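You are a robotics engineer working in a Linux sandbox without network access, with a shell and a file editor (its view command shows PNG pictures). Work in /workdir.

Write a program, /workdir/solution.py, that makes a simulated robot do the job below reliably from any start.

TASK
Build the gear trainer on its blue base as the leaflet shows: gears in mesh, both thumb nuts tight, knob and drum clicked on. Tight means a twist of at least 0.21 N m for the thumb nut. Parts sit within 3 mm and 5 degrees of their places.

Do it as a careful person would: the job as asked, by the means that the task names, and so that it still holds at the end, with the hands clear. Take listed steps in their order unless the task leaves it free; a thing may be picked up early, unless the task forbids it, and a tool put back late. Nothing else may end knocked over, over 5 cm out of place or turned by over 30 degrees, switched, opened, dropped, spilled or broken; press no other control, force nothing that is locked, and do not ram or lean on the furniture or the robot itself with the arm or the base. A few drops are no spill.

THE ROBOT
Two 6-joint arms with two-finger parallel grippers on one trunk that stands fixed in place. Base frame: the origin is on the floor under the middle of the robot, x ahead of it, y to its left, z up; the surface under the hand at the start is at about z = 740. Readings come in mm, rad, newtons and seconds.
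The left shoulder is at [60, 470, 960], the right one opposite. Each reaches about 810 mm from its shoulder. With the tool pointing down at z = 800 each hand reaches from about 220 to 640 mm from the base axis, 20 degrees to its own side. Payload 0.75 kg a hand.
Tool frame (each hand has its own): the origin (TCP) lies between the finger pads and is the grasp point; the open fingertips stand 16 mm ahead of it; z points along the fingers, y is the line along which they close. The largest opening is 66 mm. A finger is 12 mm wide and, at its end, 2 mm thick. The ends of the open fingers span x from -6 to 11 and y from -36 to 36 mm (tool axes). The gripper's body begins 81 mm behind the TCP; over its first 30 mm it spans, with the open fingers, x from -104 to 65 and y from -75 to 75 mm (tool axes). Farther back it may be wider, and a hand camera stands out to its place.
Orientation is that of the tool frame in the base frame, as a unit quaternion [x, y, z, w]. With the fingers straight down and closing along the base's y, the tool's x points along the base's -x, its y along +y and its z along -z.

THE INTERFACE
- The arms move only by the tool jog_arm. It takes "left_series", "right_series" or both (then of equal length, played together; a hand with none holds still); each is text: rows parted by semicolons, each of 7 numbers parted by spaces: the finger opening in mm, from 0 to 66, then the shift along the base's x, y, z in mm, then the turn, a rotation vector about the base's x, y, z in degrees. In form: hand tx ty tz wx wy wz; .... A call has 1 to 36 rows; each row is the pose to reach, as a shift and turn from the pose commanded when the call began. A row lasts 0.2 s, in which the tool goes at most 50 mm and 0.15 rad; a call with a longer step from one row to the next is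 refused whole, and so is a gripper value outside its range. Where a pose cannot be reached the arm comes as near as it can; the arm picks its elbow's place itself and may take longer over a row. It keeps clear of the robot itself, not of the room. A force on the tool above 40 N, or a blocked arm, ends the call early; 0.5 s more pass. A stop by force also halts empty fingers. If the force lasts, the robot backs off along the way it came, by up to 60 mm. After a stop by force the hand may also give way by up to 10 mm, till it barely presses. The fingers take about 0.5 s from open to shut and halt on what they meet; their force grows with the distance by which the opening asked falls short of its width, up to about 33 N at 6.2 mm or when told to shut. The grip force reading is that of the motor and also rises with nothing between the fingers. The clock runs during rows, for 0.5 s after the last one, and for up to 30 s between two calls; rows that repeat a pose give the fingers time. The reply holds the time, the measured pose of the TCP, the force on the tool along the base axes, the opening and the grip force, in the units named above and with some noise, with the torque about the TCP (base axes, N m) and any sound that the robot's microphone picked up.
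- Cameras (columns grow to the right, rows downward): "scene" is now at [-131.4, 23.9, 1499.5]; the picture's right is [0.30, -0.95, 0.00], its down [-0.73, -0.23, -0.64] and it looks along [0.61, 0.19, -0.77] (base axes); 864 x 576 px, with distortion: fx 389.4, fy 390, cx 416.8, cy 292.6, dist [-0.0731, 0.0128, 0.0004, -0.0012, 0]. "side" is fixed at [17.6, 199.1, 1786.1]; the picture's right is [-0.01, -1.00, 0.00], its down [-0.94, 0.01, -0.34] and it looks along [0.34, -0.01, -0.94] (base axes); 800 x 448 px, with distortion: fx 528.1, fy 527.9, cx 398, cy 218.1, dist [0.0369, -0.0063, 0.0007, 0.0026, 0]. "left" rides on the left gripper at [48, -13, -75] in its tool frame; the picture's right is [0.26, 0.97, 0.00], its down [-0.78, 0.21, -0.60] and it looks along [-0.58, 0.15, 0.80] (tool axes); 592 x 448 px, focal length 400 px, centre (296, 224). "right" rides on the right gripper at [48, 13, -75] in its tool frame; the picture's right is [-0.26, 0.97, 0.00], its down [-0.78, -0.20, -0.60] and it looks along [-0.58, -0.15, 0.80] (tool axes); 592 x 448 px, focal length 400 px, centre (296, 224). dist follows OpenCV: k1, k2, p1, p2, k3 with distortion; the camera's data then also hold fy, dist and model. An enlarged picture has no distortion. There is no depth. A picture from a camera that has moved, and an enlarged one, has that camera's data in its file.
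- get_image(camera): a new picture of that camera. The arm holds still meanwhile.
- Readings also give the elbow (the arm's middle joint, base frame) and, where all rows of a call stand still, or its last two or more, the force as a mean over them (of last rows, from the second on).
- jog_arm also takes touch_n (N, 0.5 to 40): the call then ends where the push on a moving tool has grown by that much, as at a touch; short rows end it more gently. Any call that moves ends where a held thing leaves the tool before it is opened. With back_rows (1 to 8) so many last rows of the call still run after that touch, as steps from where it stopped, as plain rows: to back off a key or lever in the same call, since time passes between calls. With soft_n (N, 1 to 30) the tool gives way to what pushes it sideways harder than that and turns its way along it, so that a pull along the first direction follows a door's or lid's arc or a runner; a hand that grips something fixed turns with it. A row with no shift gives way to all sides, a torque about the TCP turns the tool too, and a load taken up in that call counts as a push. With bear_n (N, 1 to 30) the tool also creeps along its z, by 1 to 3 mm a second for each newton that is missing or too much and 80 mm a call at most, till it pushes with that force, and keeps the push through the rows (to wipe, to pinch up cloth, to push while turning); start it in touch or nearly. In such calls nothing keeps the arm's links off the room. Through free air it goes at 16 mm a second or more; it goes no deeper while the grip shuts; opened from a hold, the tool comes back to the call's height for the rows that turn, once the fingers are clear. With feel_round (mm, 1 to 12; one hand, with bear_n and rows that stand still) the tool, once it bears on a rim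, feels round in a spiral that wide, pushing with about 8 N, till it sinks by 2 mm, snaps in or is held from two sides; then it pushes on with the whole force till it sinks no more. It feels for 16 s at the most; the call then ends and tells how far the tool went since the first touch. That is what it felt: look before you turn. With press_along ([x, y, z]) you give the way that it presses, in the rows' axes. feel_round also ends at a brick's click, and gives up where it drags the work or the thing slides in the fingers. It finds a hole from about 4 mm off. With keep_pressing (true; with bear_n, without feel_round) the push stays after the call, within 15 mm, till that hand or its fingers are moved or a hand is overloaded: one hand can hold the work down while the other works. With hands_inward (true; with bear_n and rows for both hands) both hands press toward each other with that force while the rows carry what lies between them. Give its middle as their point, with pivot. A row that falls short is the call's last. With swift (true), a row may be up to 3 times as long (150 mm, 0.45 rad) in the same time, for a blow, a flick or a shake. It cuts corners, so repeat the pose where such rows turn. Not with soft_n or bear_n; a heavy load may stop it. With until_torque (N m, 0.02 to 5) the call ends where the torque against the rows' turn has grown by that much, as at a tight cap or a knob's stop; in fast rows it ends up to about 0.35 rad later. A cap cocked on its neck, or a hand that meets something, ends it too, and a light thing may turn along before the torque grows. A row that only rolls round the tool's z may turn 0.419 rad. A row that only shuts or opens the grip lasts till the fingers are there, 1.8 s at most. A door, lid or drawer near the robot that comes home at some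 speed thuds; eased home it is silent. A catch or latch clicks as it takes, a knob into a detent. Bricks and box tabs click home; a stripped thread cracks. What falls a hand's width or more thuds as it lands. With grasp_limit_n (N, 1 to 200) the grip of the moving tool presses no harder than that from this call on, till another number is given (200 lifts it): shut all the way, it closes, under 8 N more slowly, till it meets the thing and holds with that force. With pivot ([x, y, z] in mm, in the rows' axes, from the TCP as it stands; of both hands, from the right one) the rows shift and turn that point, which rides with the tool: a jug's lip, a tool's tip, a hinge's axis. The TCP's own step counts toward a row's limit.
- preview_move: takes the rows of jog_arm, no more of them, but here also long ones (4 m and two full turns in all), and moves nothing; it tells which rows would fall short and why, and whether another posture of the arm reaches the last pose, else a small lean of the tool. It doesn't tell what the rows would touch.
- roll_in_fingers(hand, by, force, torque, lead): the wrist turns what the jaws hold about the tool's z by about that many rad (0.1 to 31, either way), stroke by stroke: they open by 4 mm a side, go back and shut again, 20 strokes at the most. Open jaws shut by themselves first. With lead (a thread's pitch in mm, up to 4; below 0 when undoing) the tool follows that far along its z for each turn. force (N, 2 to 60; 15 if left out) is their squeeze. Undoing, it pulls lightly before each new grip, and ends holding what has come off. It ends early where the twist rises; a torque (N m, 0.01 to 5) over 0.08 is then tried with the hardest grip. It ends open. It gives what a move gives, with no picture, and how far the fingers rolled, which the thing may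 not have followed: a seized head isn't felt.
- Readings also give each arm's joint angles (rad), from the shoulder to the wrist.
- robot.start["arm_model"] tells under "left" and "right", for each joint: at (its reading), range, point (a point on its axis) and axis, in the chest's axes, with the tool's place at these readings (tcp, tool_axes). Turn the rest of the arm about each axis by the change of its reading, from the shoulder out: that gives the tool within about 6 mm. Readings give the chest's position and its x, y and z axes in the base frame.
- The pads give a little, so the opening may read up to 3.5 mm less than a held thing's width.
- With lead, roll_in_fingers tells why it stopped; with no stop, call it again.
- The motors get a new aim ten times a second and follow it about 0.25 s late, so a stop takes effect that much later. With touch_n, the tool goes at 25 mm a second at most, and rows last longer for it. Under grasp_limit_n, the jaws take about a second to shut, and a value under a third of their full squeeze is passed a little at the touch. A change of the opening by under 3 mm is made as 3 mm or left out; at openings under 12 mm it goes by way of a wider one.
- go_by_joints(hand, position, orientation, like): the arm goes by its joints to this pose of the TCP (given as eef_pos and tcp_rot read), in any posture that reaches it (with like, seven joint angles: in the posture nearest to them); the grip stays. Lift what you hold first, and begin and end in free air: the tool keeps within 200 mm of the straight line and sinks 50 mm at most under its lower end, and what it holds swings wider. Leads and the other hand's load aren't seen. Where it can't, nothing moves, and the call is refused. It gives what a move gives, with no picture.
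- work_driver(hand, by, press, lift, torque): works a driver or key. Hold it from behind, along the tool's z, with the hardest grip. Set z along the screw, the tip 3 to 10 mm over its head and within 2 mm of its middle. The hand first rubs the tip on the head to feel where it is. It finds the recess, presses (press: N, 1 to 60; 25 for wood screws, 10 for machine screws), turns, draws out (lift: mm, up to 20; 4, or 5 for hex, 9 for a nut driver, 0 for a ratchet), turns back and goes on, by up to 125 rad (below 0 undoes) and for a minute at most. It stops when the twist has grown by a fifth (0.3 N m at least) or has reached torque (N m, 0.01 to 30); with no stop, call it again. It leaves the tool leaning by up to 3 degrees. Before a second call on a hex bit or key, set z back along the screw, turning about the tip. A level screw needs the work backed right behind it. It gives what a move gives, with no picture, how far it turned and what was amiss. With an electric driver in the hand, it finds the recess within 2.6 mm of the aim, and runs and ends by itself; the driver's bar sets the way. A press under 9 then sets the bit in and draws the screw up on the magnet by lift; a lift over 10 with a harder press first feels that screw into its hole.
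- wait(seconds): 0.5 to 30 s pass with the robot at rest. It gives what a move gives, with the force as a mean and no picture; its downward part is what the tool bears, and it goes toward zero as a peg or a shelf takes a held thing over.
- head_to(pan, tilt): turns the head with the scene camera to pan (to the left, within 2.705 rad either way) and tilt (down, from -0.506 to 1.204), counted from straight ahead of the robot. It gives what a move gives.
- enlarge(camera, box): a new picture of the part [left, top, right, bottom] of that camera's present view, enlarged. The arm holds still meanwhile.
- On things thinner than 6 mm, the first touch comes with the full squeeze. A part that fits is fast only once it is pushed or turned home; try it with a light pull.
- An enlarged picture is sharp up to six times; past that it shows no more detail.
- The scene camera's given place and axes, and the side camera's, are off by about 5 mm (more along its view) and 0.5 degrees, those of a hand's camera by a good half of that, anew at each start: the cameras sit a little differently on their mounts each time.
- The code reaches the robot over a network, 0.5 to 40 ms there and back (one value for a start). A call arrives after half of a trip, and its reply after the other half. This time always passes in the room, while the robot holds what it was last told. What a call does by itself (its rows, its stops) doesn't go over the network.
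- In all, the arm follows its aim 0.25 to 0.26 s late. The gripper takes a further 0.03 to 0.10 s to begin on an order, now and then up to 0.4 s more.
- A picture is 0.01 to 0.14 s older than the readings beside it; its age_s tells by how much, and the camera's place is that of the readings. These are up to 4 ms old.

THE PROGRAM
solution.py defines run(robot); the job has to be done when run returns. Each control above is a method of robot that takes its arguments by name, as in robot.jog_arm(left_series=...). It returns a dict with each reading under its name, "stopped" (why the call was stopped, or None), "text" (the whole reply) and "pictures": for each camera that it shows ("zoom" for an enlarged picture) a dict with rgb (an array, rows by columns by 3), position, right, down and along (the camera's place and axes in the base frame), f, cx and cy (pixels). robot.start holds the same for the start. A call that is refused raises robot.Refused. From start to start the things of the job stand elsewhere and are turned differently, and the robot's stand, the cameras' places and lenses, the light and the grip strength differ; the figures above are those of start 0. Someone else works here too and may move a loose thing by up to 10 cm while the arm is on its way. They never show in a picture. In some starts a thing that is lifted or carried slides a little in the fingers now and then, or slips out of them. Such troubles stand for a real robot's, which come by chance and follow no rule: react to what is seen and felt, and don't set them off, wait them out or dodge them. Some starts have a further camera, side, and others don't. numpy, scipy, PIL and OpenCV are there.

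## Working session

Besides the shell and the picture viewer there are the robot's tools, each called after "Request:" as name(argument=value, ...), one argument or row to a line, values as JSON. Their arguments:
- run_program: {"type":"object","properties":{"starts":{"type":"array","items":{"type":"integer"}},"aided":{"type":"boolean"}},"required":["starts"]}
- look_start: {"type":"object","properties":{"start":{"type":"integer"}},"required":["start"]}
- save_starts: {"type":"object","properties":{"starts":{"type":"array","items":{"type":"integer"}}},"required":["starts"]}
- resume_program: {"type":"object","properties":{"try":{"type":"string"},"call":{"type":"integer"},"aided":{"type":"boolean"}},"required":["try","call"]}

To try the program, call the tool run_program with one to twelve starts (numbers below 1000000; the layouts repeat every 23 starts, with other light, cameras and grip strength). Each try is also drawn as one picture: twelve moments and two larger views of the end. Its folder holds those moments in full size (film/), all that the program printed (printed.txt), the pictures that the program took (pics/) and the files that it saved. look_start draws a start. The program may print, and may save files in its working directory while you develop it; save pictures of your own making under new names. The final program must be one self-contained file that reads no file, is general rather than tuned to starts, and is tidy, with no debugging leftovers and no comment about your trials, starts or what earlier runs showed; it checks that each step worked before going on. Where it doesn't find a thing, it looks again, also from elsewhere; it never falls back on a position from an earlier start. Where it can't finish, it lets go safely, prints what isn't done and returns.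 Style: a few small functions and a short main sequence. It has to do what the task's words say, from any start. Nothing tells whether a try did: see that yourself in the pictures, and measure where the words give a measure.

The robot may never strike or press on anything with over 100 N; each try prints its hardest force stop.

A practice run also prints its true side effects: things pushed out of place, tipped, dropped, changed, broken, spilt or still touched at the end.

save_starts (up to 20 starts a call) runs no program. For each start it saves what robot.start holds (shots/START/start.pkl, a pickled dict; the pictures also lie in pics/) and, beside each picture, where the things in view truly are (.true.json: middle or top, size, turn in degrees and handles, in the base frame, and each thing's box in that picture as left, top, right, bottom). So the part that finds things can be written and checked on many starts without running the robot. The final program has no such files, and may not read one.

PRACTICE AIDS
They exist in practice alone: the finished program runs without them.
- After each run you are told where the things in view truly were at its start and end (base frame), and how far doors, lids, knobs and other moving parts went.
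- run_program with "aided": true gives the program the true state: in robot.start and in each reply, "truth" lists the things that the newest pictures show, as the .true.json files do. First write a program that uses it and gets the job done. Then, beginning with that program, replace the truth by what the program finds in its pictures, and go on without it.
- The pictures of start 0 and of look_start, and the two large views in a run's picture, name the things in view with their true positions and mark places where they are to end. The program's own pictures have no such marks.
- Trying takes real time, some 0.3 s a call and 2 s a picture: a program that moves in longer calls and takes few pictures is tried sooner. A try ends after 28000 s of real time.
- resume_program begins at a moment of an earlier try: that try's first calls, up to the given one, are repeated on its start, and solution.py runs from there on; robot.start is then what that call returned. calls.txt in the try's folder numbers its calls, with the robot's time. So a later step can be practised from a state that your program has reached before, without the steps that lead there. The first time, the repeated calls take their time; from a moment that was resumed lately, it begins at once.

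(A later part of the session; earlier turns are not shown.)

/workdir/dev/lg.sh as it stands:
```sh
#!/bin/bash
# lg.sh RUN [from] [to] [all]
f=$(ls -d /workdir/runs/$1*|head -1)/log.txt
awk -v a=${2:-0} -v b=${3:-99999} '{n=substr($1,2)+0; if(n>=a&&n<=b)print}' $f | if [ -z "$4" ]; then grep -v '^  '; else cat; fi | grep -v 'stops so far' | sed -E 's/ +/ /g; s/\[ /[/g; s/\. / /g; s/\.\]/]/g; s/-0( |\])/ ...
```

Request:
run_program(
  starts=[115,116,117,118,119,120,121,122,123,124,125,126],
)

```text
start 115: the program ran to its end; ended at 1044 s after 536 calls; force stops 0; side effects: gt bridge is still touched; picture: runs/031_start115/film.png
truly, at the start (base frame, mm): brass bush middle [346.0, 116.0, 748.0], turned -64.0 degrees; brass bush middle [357.0, 585.0, 748.0], turned 105.0 degrees; brass bush middle [256.0, 364.0, 748.0], turned -83.0 degrees; brass bush middle [583.0, 382.0, 748.0], turned 131.0 degrees; brass bush middle [362.0, 168.0, 748.0], turned 103.0 degrees; brass bush middle [713.0, 482.0, 748.0], turned -30.0 degrees; red gear shaft middle [290.0, 456.0, 782.0], turned -151.0 degrees; white gear shaft middle [336.0, 300.0, 776.0], turned 109.0 degrees; green gear shaft middle [473.0, 373.0, 782.0], turned -105.0 degrees; bearing bridge middle [578.0, 159.0, 745.0], turned -98.0 degrees; spacer pillar middle [484.0, -102.0, 762.0], turned -17.0 degrees; spacer pillar middle [424.0, -59.0, 762.0], turned 155.0 degrees; thumb nut middle [285.0, -9.0, 747.0], turned -87.0 degrees; thumb nut middle [575.0, -24.0, 747.0], turned -147.0 degrees; hand knob middle [300.0, -184.0, 748.0], turned 111.0 degrees; output drum middle [431.0, -128.0, 748.0], turned 168.0 degrees
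truly, at the end (base frame, mm): brass bush middle [315.0, 74.0, 748.0], turned -1.0 degrees; brass bush middle [357.0, 585.0, 748.0], turned 105.0 degrees; brass bush middle [256.0, 364.0, 748.0], turned -83.0 degrees; brass bush middle [447.0, 112.0, 757.0], turned 101.0 degrees; brass bush middle [447.0, 208.0, 757.0], turned 113.0 degrees; brass bush middle [713.0, 482.0, 748.0], turned -30.0 degrees; red gear shaft middle [447.0, 208.0, 792.0], turned -179.0 degrees; white gear shaft middle [448.0, 165.0, 782.0], turned 98.0 degrees; green gear shaft middle [448.0, 112.0, 792.0], turned -137.0 degrees; bearing bridge middle [306.0, 521.0, 991.0], turned -180.0 degrees; spacer pillar middle [447.0, 56.0, 780.0], turned -25.0 degrees; spacer pillar middle [447.0, 264.0, 780.0], turned 100.0 degrees; thumb nut middle [285.0, -9.0, 747.0], turned -87.0 degrees; thumb nut middle [575.0, -24.0, 747.0], turned -147.0 degrees; hand knob middle [300.0, -184.0, 748.0], turned 111.0 degrees; output drum middle [431.0, -128.0, 748.0], turned 168.0 degrees
Trying again: the bush slipped out of the fingers
Trying again: the red gear slipped out of the fingers
Trying again: the bridge doesn't go in
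Trying again: the bridge doesn't go in
Trying again: the bridge doesn't go in
Trying again: the bridge can't be put down in this grip
Trying again: the bridge can't be put down in this grip
Trying again: the bridge can't be put down in this grip
Trying again: the bridge can't be put down in this grip
Trying again: the bridge can't be put down in this grip
Trying again: the bridge can't be put down in this grip
Trying again: the bridge can't be put down in this grip
Trying again: the bridge can't be put down in this grip
Not finished, as the bridge can't be put down in this grip. Still to do: bridge, bush, bush, bush, thumb nut, thumb nut, knob, drum

start 116: the program ran to its end; ended at 1391 s after 617 calls; force stops 0; side effects: none; picture: runs/031_start116/film.png
truly, at the start (base frame, mm): brass bush middle [239.0, 271.0, 748.0], turned -106.0 degrees; brass bush middle [401.0, 433.0, 748.0], turned -141.0 degrees; brass bush middle [569.0, 236.0, 748.0], turned 49.0 degrees; brass bush middle [604.0, 365.0, 748.0], turned -137.0 degrees; brass bush middle [358.0, 253.0, 748.0], turned 134.0 degrees; brass bush middle [283.0, 417.0, 748.0], turned -121.0 degrees; red gear shaft middle [315.0, 160.0, 756.0], turned -49.0 degrees; white gear shaft middle [314.0, 336.0, 776.0], turned 71.0 degrees; green gear shaft middle [573.0, 140.0, 782.0], turned 31.0 degrees; bearing bridge middle [259.0, 18.0, 745.0], turned 98.0 degrees; spacer pillar middle [608.0, 17.0, 762.0], turned -61.0 degrees; spacer pillar middle [371.0, -353.0, 762.0], turned -176.0 degrees; thumb nut middle [253.0, -292.0, 747.0], turned -144.0 degrees; thumb nut middle [539.0, 34.0, 747.0], turned 7.0 degrees; hand knob middle [436.0, -265.0, 748.0], turned -120.0 degrees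; output drum middle [652.0, -110.0, 748.0], turned 38.0 degrees
truly, at the end (base frame, mm): brass bush middle [447.0, 12.0, 811.0], turned -30.0 degrees; brass bush middle [447.0, 60.0, 811.0], turned -130.0 degrees; brass bush middle [447.0, 60.0, 757.0], turned 29.0 degrees; brass bush middle [447.0, 12.0, 757.0], turned -179.0 degrees; brass bush middle [447.0, 108.0, 757.0], turned 124.0 degrees; brass bush middle [447.0, 108.0, 811.0], turned -79.0 degrees; red gear shaft middle [447.0, 108.0, 792.0], turned 25.0 degrees; white gear shaft middle [447.0, 60.0, 786.0], turned 40.0 degrees; green gear shaft middle [447.0, 12.0, 792.0], turned 12.0 degrees; bearing bridge middle [447.0, 60.0, 806.0], turned 90.0 degrees; spacer pillar middle [447.0, 164.0, 780.0], turned -141.0 degrees; spacer pillar middle [447.0, -44.0, 780.0], turned -106.0 degrees; thumb nut middle [447.0, -44.0, 818.0], turned 138.0 degrees; thumb nut middle [447.0, 164.0, 818.0], turned 11.0 degrees; hand knob middle [447.0, 108.0, 831.0], turned 151.0 degrees; output drum middle [447.0, 12.0, 831.0], turned 87.0 degrees

start 117: the program ran to its end; ended at 1504 s after 681 calls; force stops 0; side effects: none; picture: runs/031_start117/film.png
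truly, at the start (base frame, mm): brass bush middle [416.0, 200.0, 748.0], turned -61.0 degrees; brass bush middle [257.0, 416.0, 748.0], turned 90.0 degrees; brass bush middle [484.0, 241.0, 748.0], turned 59.0 degrees; brass bush middle [286.0, 270.0, 748.0], turned 35.0 degrees; brass bush middle [540.0, 44.0, 748.0], turned 55.0 degrees; brass bush middle [358.0, -38.0, 748.0], turned -80.0 degrees; red gear shaft middle [683.0, 296.0, 782.0], turned -129.0 degrees; white gear shaft middle [585.0, 180.0, 776.0], turned 15.0 degrees; green gear shaft middle [491.0, 439.0, 782.0], turned -29.0 degrees; bearing bridge middle [296.0, 116.0, 745.0], turned -64.0 degrees; spacer pillar middle [556.0, -68.0, 762.0], turned 38.0 degrees; spacer pillar middle [506.0, -55.0, 762.0], turned -77.0 degrees; thumb nut middle [300.0, -265.0, 747.0], turned 47.0 degrees; thumb nut middle [463.0, -103.0, 747.0], turned -4.0 degrees; hand knob middle [297.0, -104.0, 748.0], turned 37.0 degrees; output drum middle [450.0, -242.0, 748.0], turned 8.0 degrees
truly, at the end (base frame, mm): brass bush middle [447.0, 108.0, 757.0], turned -49.0 degrees; brass bush middle [447.0, 108.0, 811.0], turned 111.0 degrees; brass bush middle [447.0, 60.0, 757.0], turned 43.0 degrees; brass bush middle [447.0, 59.0, 811.0], turned 109.0 degrees; brass bush middle [447.0, 12.0, 811.0], turned 61.0 degrees; brass bush middle [447.0, 12.0, 757.0], turned -69.0 degrees; red gear shaft middle [447.0, 108.0, 792.0], turned -167.0 degrees; white gear shaft middle [447.0, 60.0, 786.0], turned -82.0 degrees; green gear shaft middle [447.0, 12.0, 792.0], turned -94.0 degrees; bearing bridge middle [447.0, 60.0, 806.0], turned -90.0 degrees; spacer pillar middle [447.0, -44.0, 780.0], turned 47.0 degrees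; spacer pillar middle [447.0, 164.0, 780.0], turned -21.0 degrees; thumb nut middle [447.0, 164.0, 818.0], turned 96.0 degrees; thumb nut middle [447.0, -44.0, 818.0], turned -7.0 degrees; hand knob middle [447.0, 108.0, 831.0], turned 67.0 degrees; output drum middle [447.0, 12.0, 831.0], turned 67.0 degrees
Trying again: the white gear slipped out of the fingers

start 118: the program ran to its end; ended at 1436 s after 651 calls; force stops 0; side effects: none; picture: runs/031_start118/film.png
truly, at the start (base frame, mm): brass bush middle [271.0, 302.0, 748.0], turned -65.0 degrees; brass bush middle [305.0, 433.0, 748.0], turned -118.0 degrees; brass bush middle [231.0, 50.0, 748.0], turned -100.0 degrees; brass bush middle [617.0, 256.0, 748.0], turned 46.0 degrees; brass bush middle [295.0, 360.0, 748.0], turned -35.0 degrees; brass bush middle [556.0, 186.0, 748.0], turned -20.0 degrees; red gear shaft middle [384.0, 244.0, 782.0], turned 178.0 degrees; white gear shaft middle [576.0, 112.0, 776.0], turned 106.0 degrees; green gear shaft middle [483.0, 442.0, 782.0], turned -164.0 degrees; bearing bridge middle [580.0, -72.0, 745.0], turned -87.0 degrees; spacer pillar middle [505.0, -327.0, 762.0], turned -176.0 degrees; spacer pillar middle [546.0, -223.0, 762.0], turned -84.0 degrees; thumb nut middle [336.0, -142.0, 747.0], turned 73.0 degrees; thumb nut middle [284.0, 147.0, 747.0], turned -143.0 degrees; hand knob middle [349.0, -265.0, 748.0], turned 22.0 degrees; output drum middle [463.0, -203.0, 748.0], turned -76.0 degrees
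truly, at the end (base frame, mm): brass bush middle [447.0, 108.0, 757.0], turned -72.0 degrees; brass bush middle [447.0, 12.0, 811.0], turned -80.0 degrees; brass bush middle [447.0, 60.0, 811.0], turned -26.0 degrees; brass bush middle [447.0, 12.0, 757.0], turned 21.0 degrees; brass bush middle [447.0, 108.0, 811.0], turned -73.0 degrees; brass bush middle [447.0, 60.0, 757.0], turned -37.0 degrees; red gear shaft middle [447.0, 108.0, 792.0], turned 173.0 degrees; white gear shaft middle [447.0, 60.0, 786.0], turned 93.0 degrees; green gear shaft middle [447.0, 12.0, 792.0], turned 161.0 degrees; bearing bridge middle [447.0, 60.0, 806.0], turned -90.0 degrees; spacer pillar middle [447.0, 164.0, 780.0], turned -107.0 degrees; spacer pillar middle [447.0, -44.0, 780.0], turned -65.0 degrees; thumb nut middle [447.0, -44.0, 818.0], turned 84.0 degrees; thumb nut middle [447.0, 164.0, 818.0], turned -114.0 degrees; hand knob middle [447.0, 108.0, 831.0], turned -124.0 degrees; output drum middle [447.0, 12.0, 831.0], turned -38.0 degrees

start 119: the program ran to its end; ended at 1474 s after 656 calls; force stops 0; side effects: none; picture: runs/031_start119/film.png
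truly, at the start (base frame, mm): brass bush middle [357.0, -13.0, 748.0], turned -100.0 degrees; brass bush middle [376.0, 121.0, 748.0], turned 128.0 degrees; brass bush middle [535.0, -51.0, 748.0], turned -79.0 degrees; brass bush middle [261.0, 256.0, 748.0], turned -17.0 degrees; brass bush middle [528.0, -187.0, 748.0], turned -116.0 degrees; brass bush middle [352.0, -98.0, 748.0], turned 131.0 degrees; red gear shaft middle [536.0, 4.0, 756.0], turned -37.0 degrees; white gear shaft middle [616.0, 176.0, 772.0], turned -143.0 degrees; green gear shaft middle [446.0, 234.0, 770.0], turned -146.0 degrees; bearing bridge middle [253.0, -9.0, 745.0], turned 77.0 degrees; spacer pillar middle [363.0, -168.0, 762.0], turned -8.0 degrees; spacer pillar middle [541.0, -533.0, 762.0], turned 147.0 degrees; thumb nut middle [368.0, -347.0, 747.0], turned 55.0 degrees; thumb nut middle [359.0, -287.0, 747.0], turned -55.0 degrees; hand knob middle [595.0, -278.0, 748.0], turned 81.0 degrees; output drum middle [599.0, -194.0, 748.0], turned 115.0 degrees
truly, at the end (base frame, mm): brass bush middle [447.0, -92.0, 757.0], turned -116.0 degrees; brass bush middle [447.0, -92.0, 811.0], turned 53.0 degrees; brass bush middle [447.0, -140.0, 811.0], turned -49.0 degrees; brass bush middle [447.0, -188.0, 811.0], turned -51.0 degrees; brass bush middle [447.0, -188.0, 757.0], turned -113.0 degrees; brass bush middle [447.0, -140.0, 757.0], turned 118.0 degrees; red gear shaft middle [447.0, -92.0, 792.0], turned 128.0 degrees; white gear shaft middle [447.0, -140.0, 786.0], turned 174.0 degrees; green gear shaft middle [447.0, -188.0, 792.0], turned -158.0 degrees; bearing bridge middle [447.0, -140.0, 806.0], turned 90.0 degrees; spacer pillar middle [447.0, -244.0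, 780.0], turned -22.0 degrees; spacer pillar middle [447.0, -36.0, 780.0], turned -153.0 degrees; thumb nut middle [447.0, -244.0, 818.0], turned 72.0 degrees; thumb nut middle [447.0, -36.0, 818.0], turned -85.0 degrees; hand knob middle [447.0, -92.0, 831.0], turned 106.0 degrees; output drum middle [447.0, -188.0, 831.0], turned 124.0 degrees
Trying again: the bush isn't where it was

start 120: the program ran to its end; ended at 1483 s after 669 calls; force stops 0; side effects: none; picture: runs/031_start120/film.png
truly, at the start (base frame, mm): brass bush middle [384.0, 199.0, 748.0], turned -17.0 degrees; brass bush middle [604.0, 167.0, 748.0], turned 60.0 degrees; brass bush middle [440.0, 222.0, 748.0], turned -38.0 degrees; brass bush middle [314.0, 235.0, 748.0], turned -53.0 degrees; brass bush middle [650.0, 405.0, 748.0], turned 109.0 degrees; brass bush middle [337.0, -157.0, 748.0], turned 12.0 degrees; red gear shaft middle [557.0, 101.0, 782.0], turned -49.0 degrees; white gear shaft middle [434.0, 32.0, 776.0], turned 65.0 degrees; green gear shaft middle [494.0, 393.0, 782.0], turned -42.0 degrees; bearing bridge middle [352.0, 11.0, 745.0], turned -89.0 degrees; spacer pillar middle [407.0, -244.0, 762.0], turned 37.0 degrees; spacer pillar middle [438.0, -355.0, 762.0], turned -64.0 degrees; thumb nut middle [416.0, -111.0, 747.0], turned 94.0 degrees; thumb nut middle [486.0, -253.0, 747.0], turned 98.0 degrees; hand knob middle [591.0, -276.0, 748.0], turned 157.0 degrees; output drum middle [640.0, -148.0, 748.0], turned -25.0 degrees
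truly, at the end (base frame, mm): brass bush middle [497.0, 58.0, 811.0], turned -56.0 degrees; brass bush middle [497.0, 10.0, 811.0], turned 45.0 degrees; brass bush middle [497.0, 58.0, 757.0], turned -63.0 degrees; brass bush middle [497.0, -38.0, 811.0], turned 91.0 degrees; brass bush middle [497.0, 10.0, 757.0], turned 49.0 degrees; brass bush middle [497.0, -38.0, 757.0], turned -71.0 degrees; red gear shaft middle [497.0, 58.0, 792.0], turned -54.0 degrees; white gear shaft middle [497.0, 10.0, 786.0], turned 68.0 degrees; green gear shaft middle [497.0, -38.0, 792.0], turned 157.0 degrees; bearing bridge middle [497.0, 10.0, 806.0], turned -90.0 degrees; spacer pillar middle [497.0, -94.0, 780.0], turned 64.0 degrees; spacer pillar middle [497.0, 114.0, 780.0], turned 7.0 degrees; thumb nut middle [497.0, 114.0, 818.0], turned 158.0 degrees; thumb nut middle [497.0, -94.0, 818.0], turned 117.0 degrees; hand knob middle [497.0, 58.0, 831.0], turned 132.0 degrees; output drum middle [497.0, -38.0, 831.0], turned 11.0 degrees
Trying again: the bush isn't where it was

start 121: the program ran to its end; ended at 1677 s after 759 calls; force stops 0; side effects: none; picture: runs/031_start121/film.png
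truly, at the start (base frame, mm): brass bush middle [368.0, 270.0, 748.0], turned -99.0 degrees; brass bush middle [271.0, 107.0, 748.0], turned 130.0 degrees; brass bush middle [563.0, 445.0, 748.0], turned -49.0 degrees; brass bush middle [506.0, 229.0, 748.0], turned -101.0 degrees; brass bush middle [249.0, 242.0, 748.0], turned -180.0 degrees; brass bush middle [261.0, -31.0, 748.0], turned 152.0 degrees; red gear shaft middle [374.0, 392.0, 782.0], turned -86.0 degrees; white gear shaft middle [574.0, 103.0, 776.0], turned 43.0 degrees; green gear shaft middle [586.0, 198.0, 782.0], turned -93.0 degrees; bearing bridge middle [341.0, -74.0, 745.0], turned 80.0 degrees; spacer pillar middle [356.0, -249.0, 762.0], turned -76.0 degrees; spacer pillar middle [447.0, -214.0, 762.0], turned -96.0 degrees; thumb nut middle [555.0, -142.0, 747.0], turned -5.0 degrees; thumb nut middle [607.0, -212.0, 747.0], turned 3.0 degrees; hand knob middle [503.0, -222.0, 748.0], turned 38.0 degrees; output drum middle [480.0, -150.0, 748.0], turned -180.0 degrees
truly, at the end (base frame, mm): brass bush middle [447.0, 108.0, 811.0], turned -110.0 degrees; brass bush middle [447.0, 12.0, 757.0], turned 166.0 degrees; brass bush middle [619.0, 392.0, 748.0], turned -50.0 degrees; brass bush middle [447.0, 60.0, 811.0], turned -117.0 degrees; brass bush middle [447.0, 12.0, 811.0], turned -113.0 degrees; brass bush middle [447.0, 108.0, 757.0], turned 172.0 degrees; red gear shaft middle [447.0, 107.0, 792.0], turned -126.0 degrees; white gear shaft middle [447.0, 60.0, 782.0], turned 40.0 degrees; green gear shaft middle [447.0, 12.0, 792.0], turned -115.0 degrees; bearing bridge middle [447.0, 60.0, 806.0], turned 90.0 degrees; spacer pillar middle [447.0, -44.0, 780.0], turned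 -78.0 degrees; spacer pillar middle [447.0, 164.0, 780.0], turned -42.0 degrees; thumb nut middle [447.0, 164.0, 818.0], turned 46.0 degrees; thumb nut middle [447.0, -44.0, 818.0], turned 33.0 degrees; hand knob middle [447.0, 107.0, 831.0], turned -1.0 degrees; output drum middle [447.0, 12.0, 831.0], turned -169.0 degrees
Trying again: the bush isn't where it was
Trying again: the white gear isn't in its place

start 122: the program ran to its end; ended at 1668 s after 788 calls; force stops 0; side effects: none; picture: runs/031_start122/film.png
truly, at the start (base frame, mm): brass bush middle [474.0, 188.0, 748.0], turned 130.0 degrees; brass bush middle [335.0, 289.0, 748.0], turned -106.0 degrees; brass bush middle [643.0, 113.0, 748.0], turned 129.0 degrees; brass bush middle [451.0, 411.0, 748.0], turned 57.0 degrees; brass bush middle [710.0, 336.0, 748.0], turned 174.0 degrees; brass bush middle [332.0, 379.0, 748.0], turned 29.0 degrees; red gear shaft middle [577.0, 95.0, 782.0], turned -50.0 degrees; white gear shaft middle [378.0, 161.0, 776.0], turned 65.0 degrees; green gear shaft middle [457.0, 269.0, 782.0], turned 93.0 degrees; bearing bridge middle [339.0, -22.0, 745.0], turned -121.0 degrees; spacer pillar middle [633.0, 21.0, 762.0], turned -173.0 degrees; spacer pillar middle [408.0, -409.0, 762.0], turned 154.0 degrees; thumb nut middle [421.0, -330.0, 747.0], turned -20.0 degrees; thumb nut middle [473.0, -315.0, 747.0], turned -17.0 degrees; hand knob middle [623.0, -145.0, 748.0], turned -31.0 degrees; output drum middle [561.0, -321.0, 748.0], turned 23.0 degrees
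truly, at the end (base frame, mm): brass bush middle [497.0, 10.0, 757.0], turned 94.0 degrees; brass bush middle [497.0, -38.0, 757.0], turned 81.0 degrees; brass bush middle [497.0, -38.0, 811.0], turned 106.0 degrees; brass bush middle [497.0, 58.0, 757.0], turned 107.0 degrees; brass bush middle [497.0, 58.0, 811.0], turned 170.0 degrees; brass bush middle [497.0, 10.0, 811.0], turned 139.0 degrees; red gear shaft middle [497.0, 58.0, 792.0], turned -64.0 degrees; white gear shaft middle [497.0, 10.0, 786.0], turned 110.0 degrees; green gear shaft middle [497.0, -38.0, 792.0], turned -84.0 degrees; bearing bridge middle [497.0, 10.0, 806.0], turned -90.0 degrees; spacer pillar middle [497.0, -94.0, 780.0], turned 116.0 degrees; spacer pillar middle [497.0, 114.0, 780.0], turned -130.0 degrees; thumb nut middle [497.0, 114.0, 818.0], turned -166.0 degrees; thumb nut middle [497.0, -94.0, 818.0], turned -13.0 degrees; hand knob middle [497.0, 58.0, 831.0], turned -26.0 degrees; output drum middle [497.0, -38.0, 831.0], turned 69.0 degrees
Trying again: the green gear slipped out of the fingers
Trying again: the green gear slipped out of the fingers

start 123: the program ran to its end; ended at 1399 s after 644 calls; force stops 0; side effects: none; picture: runs/031_start123/film.png
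truly, at the start (base frame, mm): brass bush middle [310.0, 212.0, 748.0], turned -145.0 degrees; brass bush middle [322.0, 283.0, 748.0], turned -82.0 degrees; brass bush middle [240.0, 419.0, 748.0], turned 124.0 degrees; brass bush middle [250.0, 59.0, 748.0], turned -71.0 degrees; brass bush middle [609.0, 163.0, 748.0], turned 112.0 degrees; brass bush middle [357.0, 419.0, 748.0], turned -87.0 degrees; red gear shaft middle [524.0, 220.0, 782.0], turned 131.0 degrees; white gear shaft middle [605.0, 344.0, 772.0], turned -109.0 degrees; green gear shaft middle [434.0, 244.0, 770.0], turned -13.0 degrees; bearing bridge middle [345.0, 33.0, 745.0], turned -94.0 degrees; spacer pillar middle [349.0, -266.0, 762.0], turned 118.0 degrees; spacer pillar middle [414.0, -158.0, 762.0], turned 9.0 degrees; thumb nut middle [545.0, 58.0, 747.0], turned -57.0 degrees; thumb nut middle [619.0, -35.0, 747.0], turned -118.0 degrees; hand knob middle [639.0, -167.0, 748.0], turned -84.0 degrees; output drum middle [657.0, -235.0, 748.0], turned 116.0 degrees
truly, at the end (base frame, mm): brass bush middle [447.0, 108.0, 757.0], turned -146.0 degrees; brass bush middle [447.0, 12.0, 757.0], turned -41.0 degrees; brass bush middle [447.0, 108.0, 811.0], turned 24.0 degrees; brass bush middle [447.0, 60.0, 757.0], turned -46.0 degrees; brass bush middle [447.0, 12.0, 811.0], turned 92.0 degrees; brass bush middle [447.0, 60.0, 811.0], turned -45.0 degrees; red gear shaft middle [447.0, 108.0, 792.0], turned 142.0 degrees; white gear shaft middle [447.0, 60.0, 786.0], turned 165.0 degrees; green gear shaft middle [447.0, 12.0, 792.0], turned 10.0 degrees; bearing bridge middle [447.0, 60.0, 806.0], turned -90.0 degrees; spacer pillar middle [447.0, -44.0, 780.0], turned 83.0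 degrees; spacer pillar middle [447.0, 164.0, 780.0], turned 83.0 degrees; thumb nut middle [447.0, 164.0, 818.0], turned -42.0 degrees; thumb nut middle [447.0, -44.0, 818.0], turned -47.0 degrees; hand knob middle [447.0, 108.0, 831.0], turned -39.0 degrees; output drum middle [447.0, 12.0, 831.0], turned 148.0 degrees

start 124: the program ran to its end; ended at 1652 s after 759 calls; force stops 0; side effects: none; picture: runs/031_start124/film.png
truly, at the start (base frame, mm): brass bush middle [299.0, 110.0, 748.0], turned 35.0 degrees; brass bush middle [389.0, 255.0, 748.0], turned -137.0 degrees; brass bush middle [369.0, -177.0, 748.0], turned -56.0 degrees; brass bush middle [357.0, 315.0, 748.0], turned 32.0 degrees; brass bush middle [654.0, 144.0, 748.0], turned 179.0 degrees; brass bush middle [274.0, 215.0, 748.0], turned -159.0 degrees; red gear shaft middle [492.0, 222.0, 765.0], turned 140.0 degrees; white gear shaft middle [547.0, 388.0, 776.0], turned 154.0 degrees; green gear shaft middle [349.0, 395.0, 782.0], turned 108.0 degrees; bearing bridge middle [374.0, 34.0, 745.0], turned 80.0 degrees; spacer pillar middle [301.0, -165.0, 762.0], turned 101.0 degrees; spacer pillar middle [628.0, -17.0, 762.0], turned 77.0 degrees; thumb nut middle [582.0, -305.0, 747.0], turned -91.0 degrees; thumb nut middle [487.0, -331.0, 747.0], turned -68.0 degrees; hand knob middle [565.0, -191.0, 748.0], turned 118.0 degrees; output drum middle [326.0, -267.0, 748.0], turned 53.0 degrees
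truly, at the end (base frame, mm): brass bush middle [497.0, 58.0, 757.0], turned 111.0 degrees; brass bush middle [497.0, 10.0, 757.0], turned 69.0 degrees; brass bush middle [497.0, -38.0, 757.0], turned -159.0 degrees; brass bush middle [497.0, 10.0, 811.0], turned -128.0 degrees; brass bush middle [497.0, -39.0, 811.0], turned 150.0 degrees; brass bush middle [497.0, 58.0, 811.0], turned -100.0 degrees; red gear shaft middle [497.0, 57.0, 792.0], turned -29.0 degrees; white gear shaft middle [497.0, 10.0, 786.0], turned 107.0 degrees; green gear shaft middle [497.0, -39.0, 792.0], turned -81.0 degrees; bearing bridge middle [497.0, 9.0, 806.0], turned 90.0 degrees; spacer pillar middle [497.0, 114.0, 780.0], turned 83.0 degrees; spacer pillar middle [497.0, -95.0, 780.0], turned 135.0 degrees; thumb nut middle [497.0, -94.0, 818.0], turned -72.0 degrees; thumb nut middle [497.0, 114.0, 818.0], turned -130.0 degrees; hand knob middle [497.0, 57.0, 831.0], turned 81.0 degrees; output drum middle [497.0, -39.0, 831.0], turned -13.0 degrees
Trying again: the bush isn't where it was
Trying again: the left arm was stopped on its way
Trying again: the thumb nut isn't fast

start 125: the program ran to its end; ended at 1439 s after 623 calls; force stops 0; side effects: none; picture: runs/031_start125/film.png
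truly, at the start (base frame, mm): brass bush middle [437.0, 158.0, 748.0], turned 7.0 degrees; brass bush middle [352.0, -82.0, 748.0], turned 127.0 degrees; brass bush middle [236.0, 168.0, 748.0], turned 123.0 degrees; brass bush middle [290.0, 57.0, 748.0], turned -154.0 degrees; brass bush middle [588.0, -256.0, 748.0], turned 93.0 degrees; brass bush middle [343.0, 4.0, 748.0], turned 136.0 degrees; red gear shaft middle [561.0, -88.0, 782.0], turned 111.0 degrees; white gear shaft middle [654.0, 44.0, 776.0], turned 99.0 degrees; green gear shaft middle [384.0, -5.0, 770.0], turned -23.0 degrees; bearing bridge middle [306.0, -267.0, 745.0], turned -58.0 degrees; spacer pillar middle [470.0, -476.0, 762.0], turned 135.0 degrees; spacer pillar middle [428.0, -440.0, 762.0], turned -87.0 degrees; thumb nut middle [563.0, -365.0, 747.0], turned -168.0 degrees; thumb nut middle [282.0, -618.0, 747.0], turned 52.0 degrees; hand knob middle [405.0, -590.0, 748.0], turned 61.0 degrees; output drum middle [313.0, -437.0, 748.0], turned 119.0 degrees
truly, at the end (base frame, mm): brass bush middle [447.0, -288.0, 811.0], turned 50.0 degrees; brass bush middle [447.0, -240.0, 757.0], turned 107.0 degrees; brass bush middle [306.0, -17.0, 748.0], turned 167.0 degrees; brass bush middle [447.0, -288.0, 757.0], turned 159.0 degrees; brass bush middle [447.0, -192.0, 757.0], turned 111.0 degrees; brass bush middle [447.0, -192.0, 811.0], turned 110.0 degrees; red gear shaft middle [447.0, -192.0, 792.0], turned 125.0 degrees; white gear shaft middle [447.0, -240.0, 786.0], turned -1.0 degrees; green gear shaft middle [447.0, -288.0, 792.0], turned -35.0 degrees; bearing bridge middle [447.0, -240.0, 806.0], turned -90.0 degrees; spacer pillar middle [448.0, -136.0, 780.0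], turned 175.0 degrees; spacer pillar middle [447.0, -344.0, 780.0], turned -73.0 degrees; thumb nut middle [447.0, -136.0, 818.0], turned -132.0 degrees; thumb nut middle [447.0, -344.0, 818.0], turned 119.0 degrees; hand knob middle [447.0, -192.0, 831.0], turned 116.0 degrees; output drum middle [447.0, -288.0, 831.0], turned 132.0 degrees
Trying again: the bush isn't where it was
Trying again: the bush slipped out of the fingers

start 126: the program ran to its end; ended at 1479 s after 690 calls; force stops 0; side effects: none; picture: runs/031_start126/film.png
truly, at the start (base frame, mm): brass bush middle [315.0, 206.0, 748.0], turned 91.0 degrees; brass bush middle [593.0, -39.0, 748.0], turned 75.0 degrees; brass bush middle [318.0, 87.0, 748.0], turned -141.0 degrees; brass bush middle [358.0, -122.0, 748.0], turned -71.0 degrees; brass bush middle [393.0, 187.0, 748.0], turned -63.0 degrees; brass bush middle [409.0, -70.0, 748.0], turned 163.0 degrees; red gear shaft middle [314.0, -244.0, 782.0], turned -116.0 degrees; white gear shaft middle [653.0, 128.0, 772.0], turned -48.0 degrees; green gear shaft middle [449.0, 117.0, 782.0], turned 9.0 degrees; bearing bridge middle [550.0, -451.0, 745.0], turned 91.0 degrees; spacer pillar middle [394.0, -194.0, 762.0], turned -136.0 degrees; spacer pillar middle [372.0, -251.0, 762.0], turned 25.0 degrees; thumb nut middle [623.0, -377.0, 747.0], turned 90.0 degrees; thumb nut middle [608.0, -266.0, 747.0], turned 135.0 degrees; hand knob middle [393.0, -446.0, 748.0], turned 174.0 degrees; output drum middle [646.0, -203.0, 748.0], turned 115.0 degrees
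truly, at the end (base frame, mm): brass bush middle [497.0, -238.0, 811.0], turned 142.0 degrees; brass bush middle [497.0, -190.0, 811.0], turned 96.0 degrees; brass bush middle [497.0, -238.0, 757.0], turned 155.0 degrees; brass bush middle [497.0, -190.0, 757.0], turned -92.0 degrees; brass bush middle [497.0, -142.0, 811.0], turned -103.0 degrees; brass bush middle [497.0, -142.0, 757.0], turned 158.0 degrees; red gear shaft middle [497.0, -142.0, 792.0], turned -120.0 degrees; white gear shaft middle [497.0, -190.0, 786.0], turned 106.0 degrees; green gear shaft middle [497.0, -238.0, 792.0], turned -116.0 degrees; bearing bridge middle [497.0, -190.0, 806.0], turned 90.0 degrees; spacer pillar middle [497.0, -86.0, 780.0], turned -115.0 degrees; spacer pillar middle [497.0, -294.0, 780.0], turned 8.0 degrees; thumb nut middle [497.0, -86.0, 818.0], turned 122.0 degrees; thumb nut middle [497.0, -294.0, 818.0], turned 125.0 degrees; hand knob middle [497.0, -142.0, 831.0], turned 147.0 degrees; output drum middle [497.0, -238.0, 831.0], turned 130.0 degrees
Trying again: the green gear isn't where it was
```

```bash
cd /workdir; bash dev/lg.sh 031_start115 0 130 | grep -vE "sink|turn " | head -70
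```

```text
c16 t29 mount left 0.92 [-3.1 2.3 2.3]
c16 t29 sight left base span 79.99 rough 0.41 score 0.81 n 496 tilt 1.78 off [12.5 0 -1.6 0.8 -1.6 -0.6] [ov001 n16]
c16 t29 sight left base span 1.22 rough 0.47 score 0.81 n 495 tilt 0.02 off [0 0 0 0 0 0] [ov002 n16]
c19 t40 sight left base span 3.92 rough 0.42 score 0.81 n 456 tilt 0.08 off [-0.1 -0.2 0.2 -0.1 -0.1 0.1] [ov003 n19]
c19 t40 sight left base span 1.27 rough 0.43 score 0.81 n 456 tilt 0.03 off [0 0 0 0 0 0] [ov004 n19]
c22 t49 sight left base span 3.45 rough 0.29 score 0.78 n 503 tilt 0.14 off [-0.2 0.2 -0.1 0.1 0 0.1] [ov005 n22]
c22 t49 sight left base span 1.34 rough 0.30 score 0.78 n 503 tilt 0.06 off [0 0 0 0.1 0 0 ] [ov006 n22]
c22 t49 calibrated left [0.1 0 0.1 1.8 0.6 0 ] [-1.9 5.5 2.9 0.1 0.1 0 ] sd [0.5 0.6 0.7 0.2 0.8 0.5 3 3.3 5.4 0.4 0.4 0.4 0.1 0.1 0.1]
c28 t65 mount right 0.92 [-1.7 1.2 -3.4]
c28 t65 sight right base span 81.21 rough 0.30 score 0.82 n 641 tilt 3.96 off [7.6 17.1 16.3 3.9 -0.5 -2.9] [ov007 n28]
c28 t65 sight right base span 1.31 rough 0.37 score 0.80 n 641 tilt 0.01 off [0.1 -0.3 0.2 0 0 0 ] [ov008 n28]
c30 t74 sight right base span 3.92 rough 0.32 score 0.83 n 537 tilt 0.17 off [0.8 -0.4 0.1 0 -0.2 -0.1] [ov009 n30]
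c30 t74 sight right base span 1.32 rough 0.32 score 0.83 n 537 tilt 0.02 off [0 0 0 0 0 0] [ov010 n30]
c33 t83 sight right base span 3.34 rough 0.57 score 0.83 n 436 tilt 0.13 off [-0.3 0.5 0.2 0.1 0 0 ] [ov011 n33]
c33 t83 sight right base span 1.01 rough 0.57 score 0.83 n 436 tilt 0.03 off [0 0 0 0 0 0] [ov012 n33]
c33 t83 calibrated right [-0.3 0.1 0.2 0.3 3.4 -3.7] [2.1 -1.7 -0.7 0.1 -0.1 -0.1] sd [0.3 0.6 0.7 0.2 0.8 0.3 2.4 2 5.8 0.4 0.4 0.4 0.1 0.1 0.1]
c33 t83 CHECKPOINT 0 cpu 26.55
c33 t83 LEG bush 0 [575.1 382.4 750.9] tilt 0.11 left 0.00 last lean -0.11 slack 18
c38 t106 sight left bush span 20 rough 0.73 score 0.67 n 89 tilt 0.11 off [2.4 -2.6 0.2 0 0 0 ] [ov013 n38]
c38 t106 sight left bush span 20 rough 0.58 score 0.27 n 139 tilt 179.88 off [5.8 -3 0.2 0 0 0 ] [ov014 n38]
c40 t109 sight left bush span 7.54 rough 0.74 score 0.68 n 92 tilt 0.12 off [-0.1 0.4 0.2 0 0 0 ] [ov015 n40]
c40 t109 sight left bush span 7.54 rough 0.39 score 0.26 n 138 tilt 179.86 off [2.6 0.4 0.1 0 0 0.5] [ov016 n40]
c43 t113 gripped bush gap 24.40 force 33.00 in tool [3.7 -0.5 26.5] planned [3.4 0 26.5]
c46 t119 sight left base span 3.58 rough 0.43 score 0.77 n 200 tilt 0.03 off [-0.2 0.5 0 0 0 0.1] [ov017 n46]
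c46 t119 load left bush first 0.46 score 0.61 off (tool) [0.2 0 -1.8 0.2 -1 0 ] [ov018 n46]
c48 t121 sight left base span 1.48 rough 0.41 score 0.76 n 185 tilt 0.03 off [-0.2 0 -0.1 0 0 0 ] [ov019 n48]
c48 t121 load left bush first 0.70 score 0.70 off (tool) [0 0 0 0 0 0] [ov020 n48]
c58 t134 sight left base span 2.12 rough 0.41 score 0.71 n 204 tilt 0.01 off [0 0 0 0 0 0] [ov021 n58]
c58 t134 sight left bush span 12.76 rough 0.74 score 0.78 n 92 tilt 0.07 off [0.3 0.1 0.7 -0.1 0 0 ] [ov022 n58]
c58 t134 sight left bush span 12.76 rough 0.44 score 0.40 n 137 tilt 179.99 off [0.5 0.1 9.1 0 0 0 ] [ov023 n58]
c58 t134 DONE bush 0.32 0.70 0.07
c58 t134 CHECKPOINT 1 cpu 35.17
c58 t134 LEG bush 48.00 [353.4 166.9 750.9] tilt 0.14 left 0.00 last lean -0.14 slack 18
c60 t142 sight left bush span 20 rough 0.78 score 0.46 n 89 tilt 0.15 off [0.6 1 0 0 0 0 ] [ov024 n60]
c60 t142 sight left bush span 20 rough 0.64 score 0.41 n 139 tilt 179.84 off [2.5 -0.6 0.1 0 0 0 ] [ov025 n60]
c62 t146 sight left bush span 5 rough 0.73 score 0.71 n 92 tilt 0.15 off [-0.2 0.1 0.1 0 0 0 ] [ov026 n62]
c62 t146 sight left bush span 5 rough 0.37 score 0.24 n 135 tilt 179.84 off [2.1 -1.4 0 0 0 0.2] [ov027 n62]
c65 t150 gripped bush gap 24.90 force 32.60 in tool [3.7 -0.1 26.9] planned [3.4 0 26.5]
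c67 t153 sight left base span 2.69 rough 0.43 score 0.77 n 249 tilt 0.09 off [0.9 0 0.4 -0.1 0 0.1] [ov028 n67]
c67 t153 load left bush first 0.66 score 0.66 off (tool) [0.1 0 0 0 0 0 ] [ov029 n67]
c69 t155 sight left base span 1.41 rough 0.39 score 0.79 n 196 tilt 0.04 off [0.2 0.3 0 0 0 0 ] [ov030 n69]
c69 t155 load left bush first 0.67 score 0.67 off (tool) [0 0 0 0 0 0] [ov031 n69]
c79 t168 sight left base span 2.11 rough 0.46 score 0.76 n 230 tilt 0.03 off [0 -0.2 0.2 0 0 0 ] [ov032 n79]
c79 t168 sight left bush span 12.76 rough 0.74 score 0.79 n 92 tilt 0.08 off [0.2 0.1 0.6 0.1 -0.1 0 ] [ov033 n79]
c79 t168 sight left bush span 12.76 rough 0.45 score 0.27 n 117 tilt 179.90 off [0.1 0 0.5 0.1 0.1 0 ] [ov034 n79]
c79 t168 DONE bush 0.16 0.61 0.08
c79 t168 CHECKPOINT 2 cpu 41.76
c79 t168 LEG bush -48.00 [337.4 115.5 750.9] tilt 0.13 left 0.00 last lean -0.13 slack 18
c81 t177 sight left bush span 20 rough 0.79 score 0.42 n 89 tilt 0.13 off [0.4 1 0 0 0 0 ] [ov035 n81]
c81 t177 sight left bush span 20 rough 0.66 score 0.45 n 138 tilt 179.87 off [1.8 -0.4 0 0 0 0 ] [ov036 n81]
c81 t177 sight left bush span 37.85 rough 0.79 score 0.61 n 89 tilt 2.37 off [1.3 -0.3 -7.2 -1.6 1.9 0 ] [ov037 n81]
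c81 t177 sight left bush span 37.86 rough 0.68 score 0.48 n 105 tilt 166.58 off [0.7 0 2.4 -7.4 -11.2 0 ] [ov038 n81]
c83 t186 sight left bush span 5 rough 0.73 score 0.72 n 92 tilt 0.13 off [-0.5 0.5 -0.1 0 0 0 ] [ov039 n83]
c83 t186 sight left bush span 5 rough 0.36 score 0.25 n 137 tilt 179.86 off [1.5 -1 0.1 0 0 0 ] [ov040 n83]
c87 t191 gripped bush gap 24.10 force 32.90 in tool [2.9 0.4 25.8] planned [3.4 0 26.5]
c88 t193 TEXT stopped in row 6 (left hand): the held thing left the tool
c88 t193 TROUBLE the bush slipped out of the fingers
c88 t193 CHECKPOINT 2 cpu 52.42
c90 t196 sight left base span 2.61 rough 0.51 score 0.79 n 328 tilt 0.11 off [-0.3 0 -0.4 0.1 0.1 0 ] [ov041 n90]
c90 t196 sight left bush span 12.77 rough 0.09 score 0.00 n 0 tilt 0.44 off [-0.5 0.4 -13.2 0.3 0.4 0 ] [ov042 n90]
c90 t196 sight left bush span 12.77 rough 0.12 score 0.42 n 63 tilt 179.92 off [-0.3 0.2 -6.8 0 -0.1 0 ] [ov043 n90]
c90 t196 sight left bush span 37.76 rough 0.74 score 0.81 n 84 tilt 2.62 off [0.8 47.8 -0.5 -1.4 -2.2 0 ] [ov044 n90]
c90 t196 sight left bush span 37.76 rough 0.59 score 0.54 n 67 tilt 179.04 off [-2.5 1.6 -1.9 -0.8 0.5 0 ] [ov045 n90]
c90 t196 NOT HOME bush 47.78 -0.53 2.63
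c90 t196 LEG bush -48.00 [439.2 159.2 759.3] tilt 2.63 left 0.01 last lean -2.63 slack 18
c92 t208 sight left bush span 20 rough 0.81 score 0.83 n 73 tilt 2.43 off [0.2 -0.5 -0.2 0.1 0.2 0 ] [ov046 n92]
c92 t208 sight left bush span 20 rough 0.53 score 0.37 n 63 tilt 177.31 off [0 -0.4 0 -0.1 0 0 ] [ov047 n92]
c94 t212 sight left bush span 5.65 rough 0.82 score 0.80 n 73 tilt 2.18 off [0.1 0.4 0.3 0.3 0.1 0 ] [ov048 n94]
c94 t212 sight left bush span 5.65 rough 0.40 score 0.35 n 63 tilt 177.69 off [0.2 0.2 0 -0.4 0.5 -0.1] [ov049 n94]
c102 t221 gripped bush gap 24.40 force 33.00 in tool [1.3 -0.1 26.5] planned [3.4 0 26.5]
```

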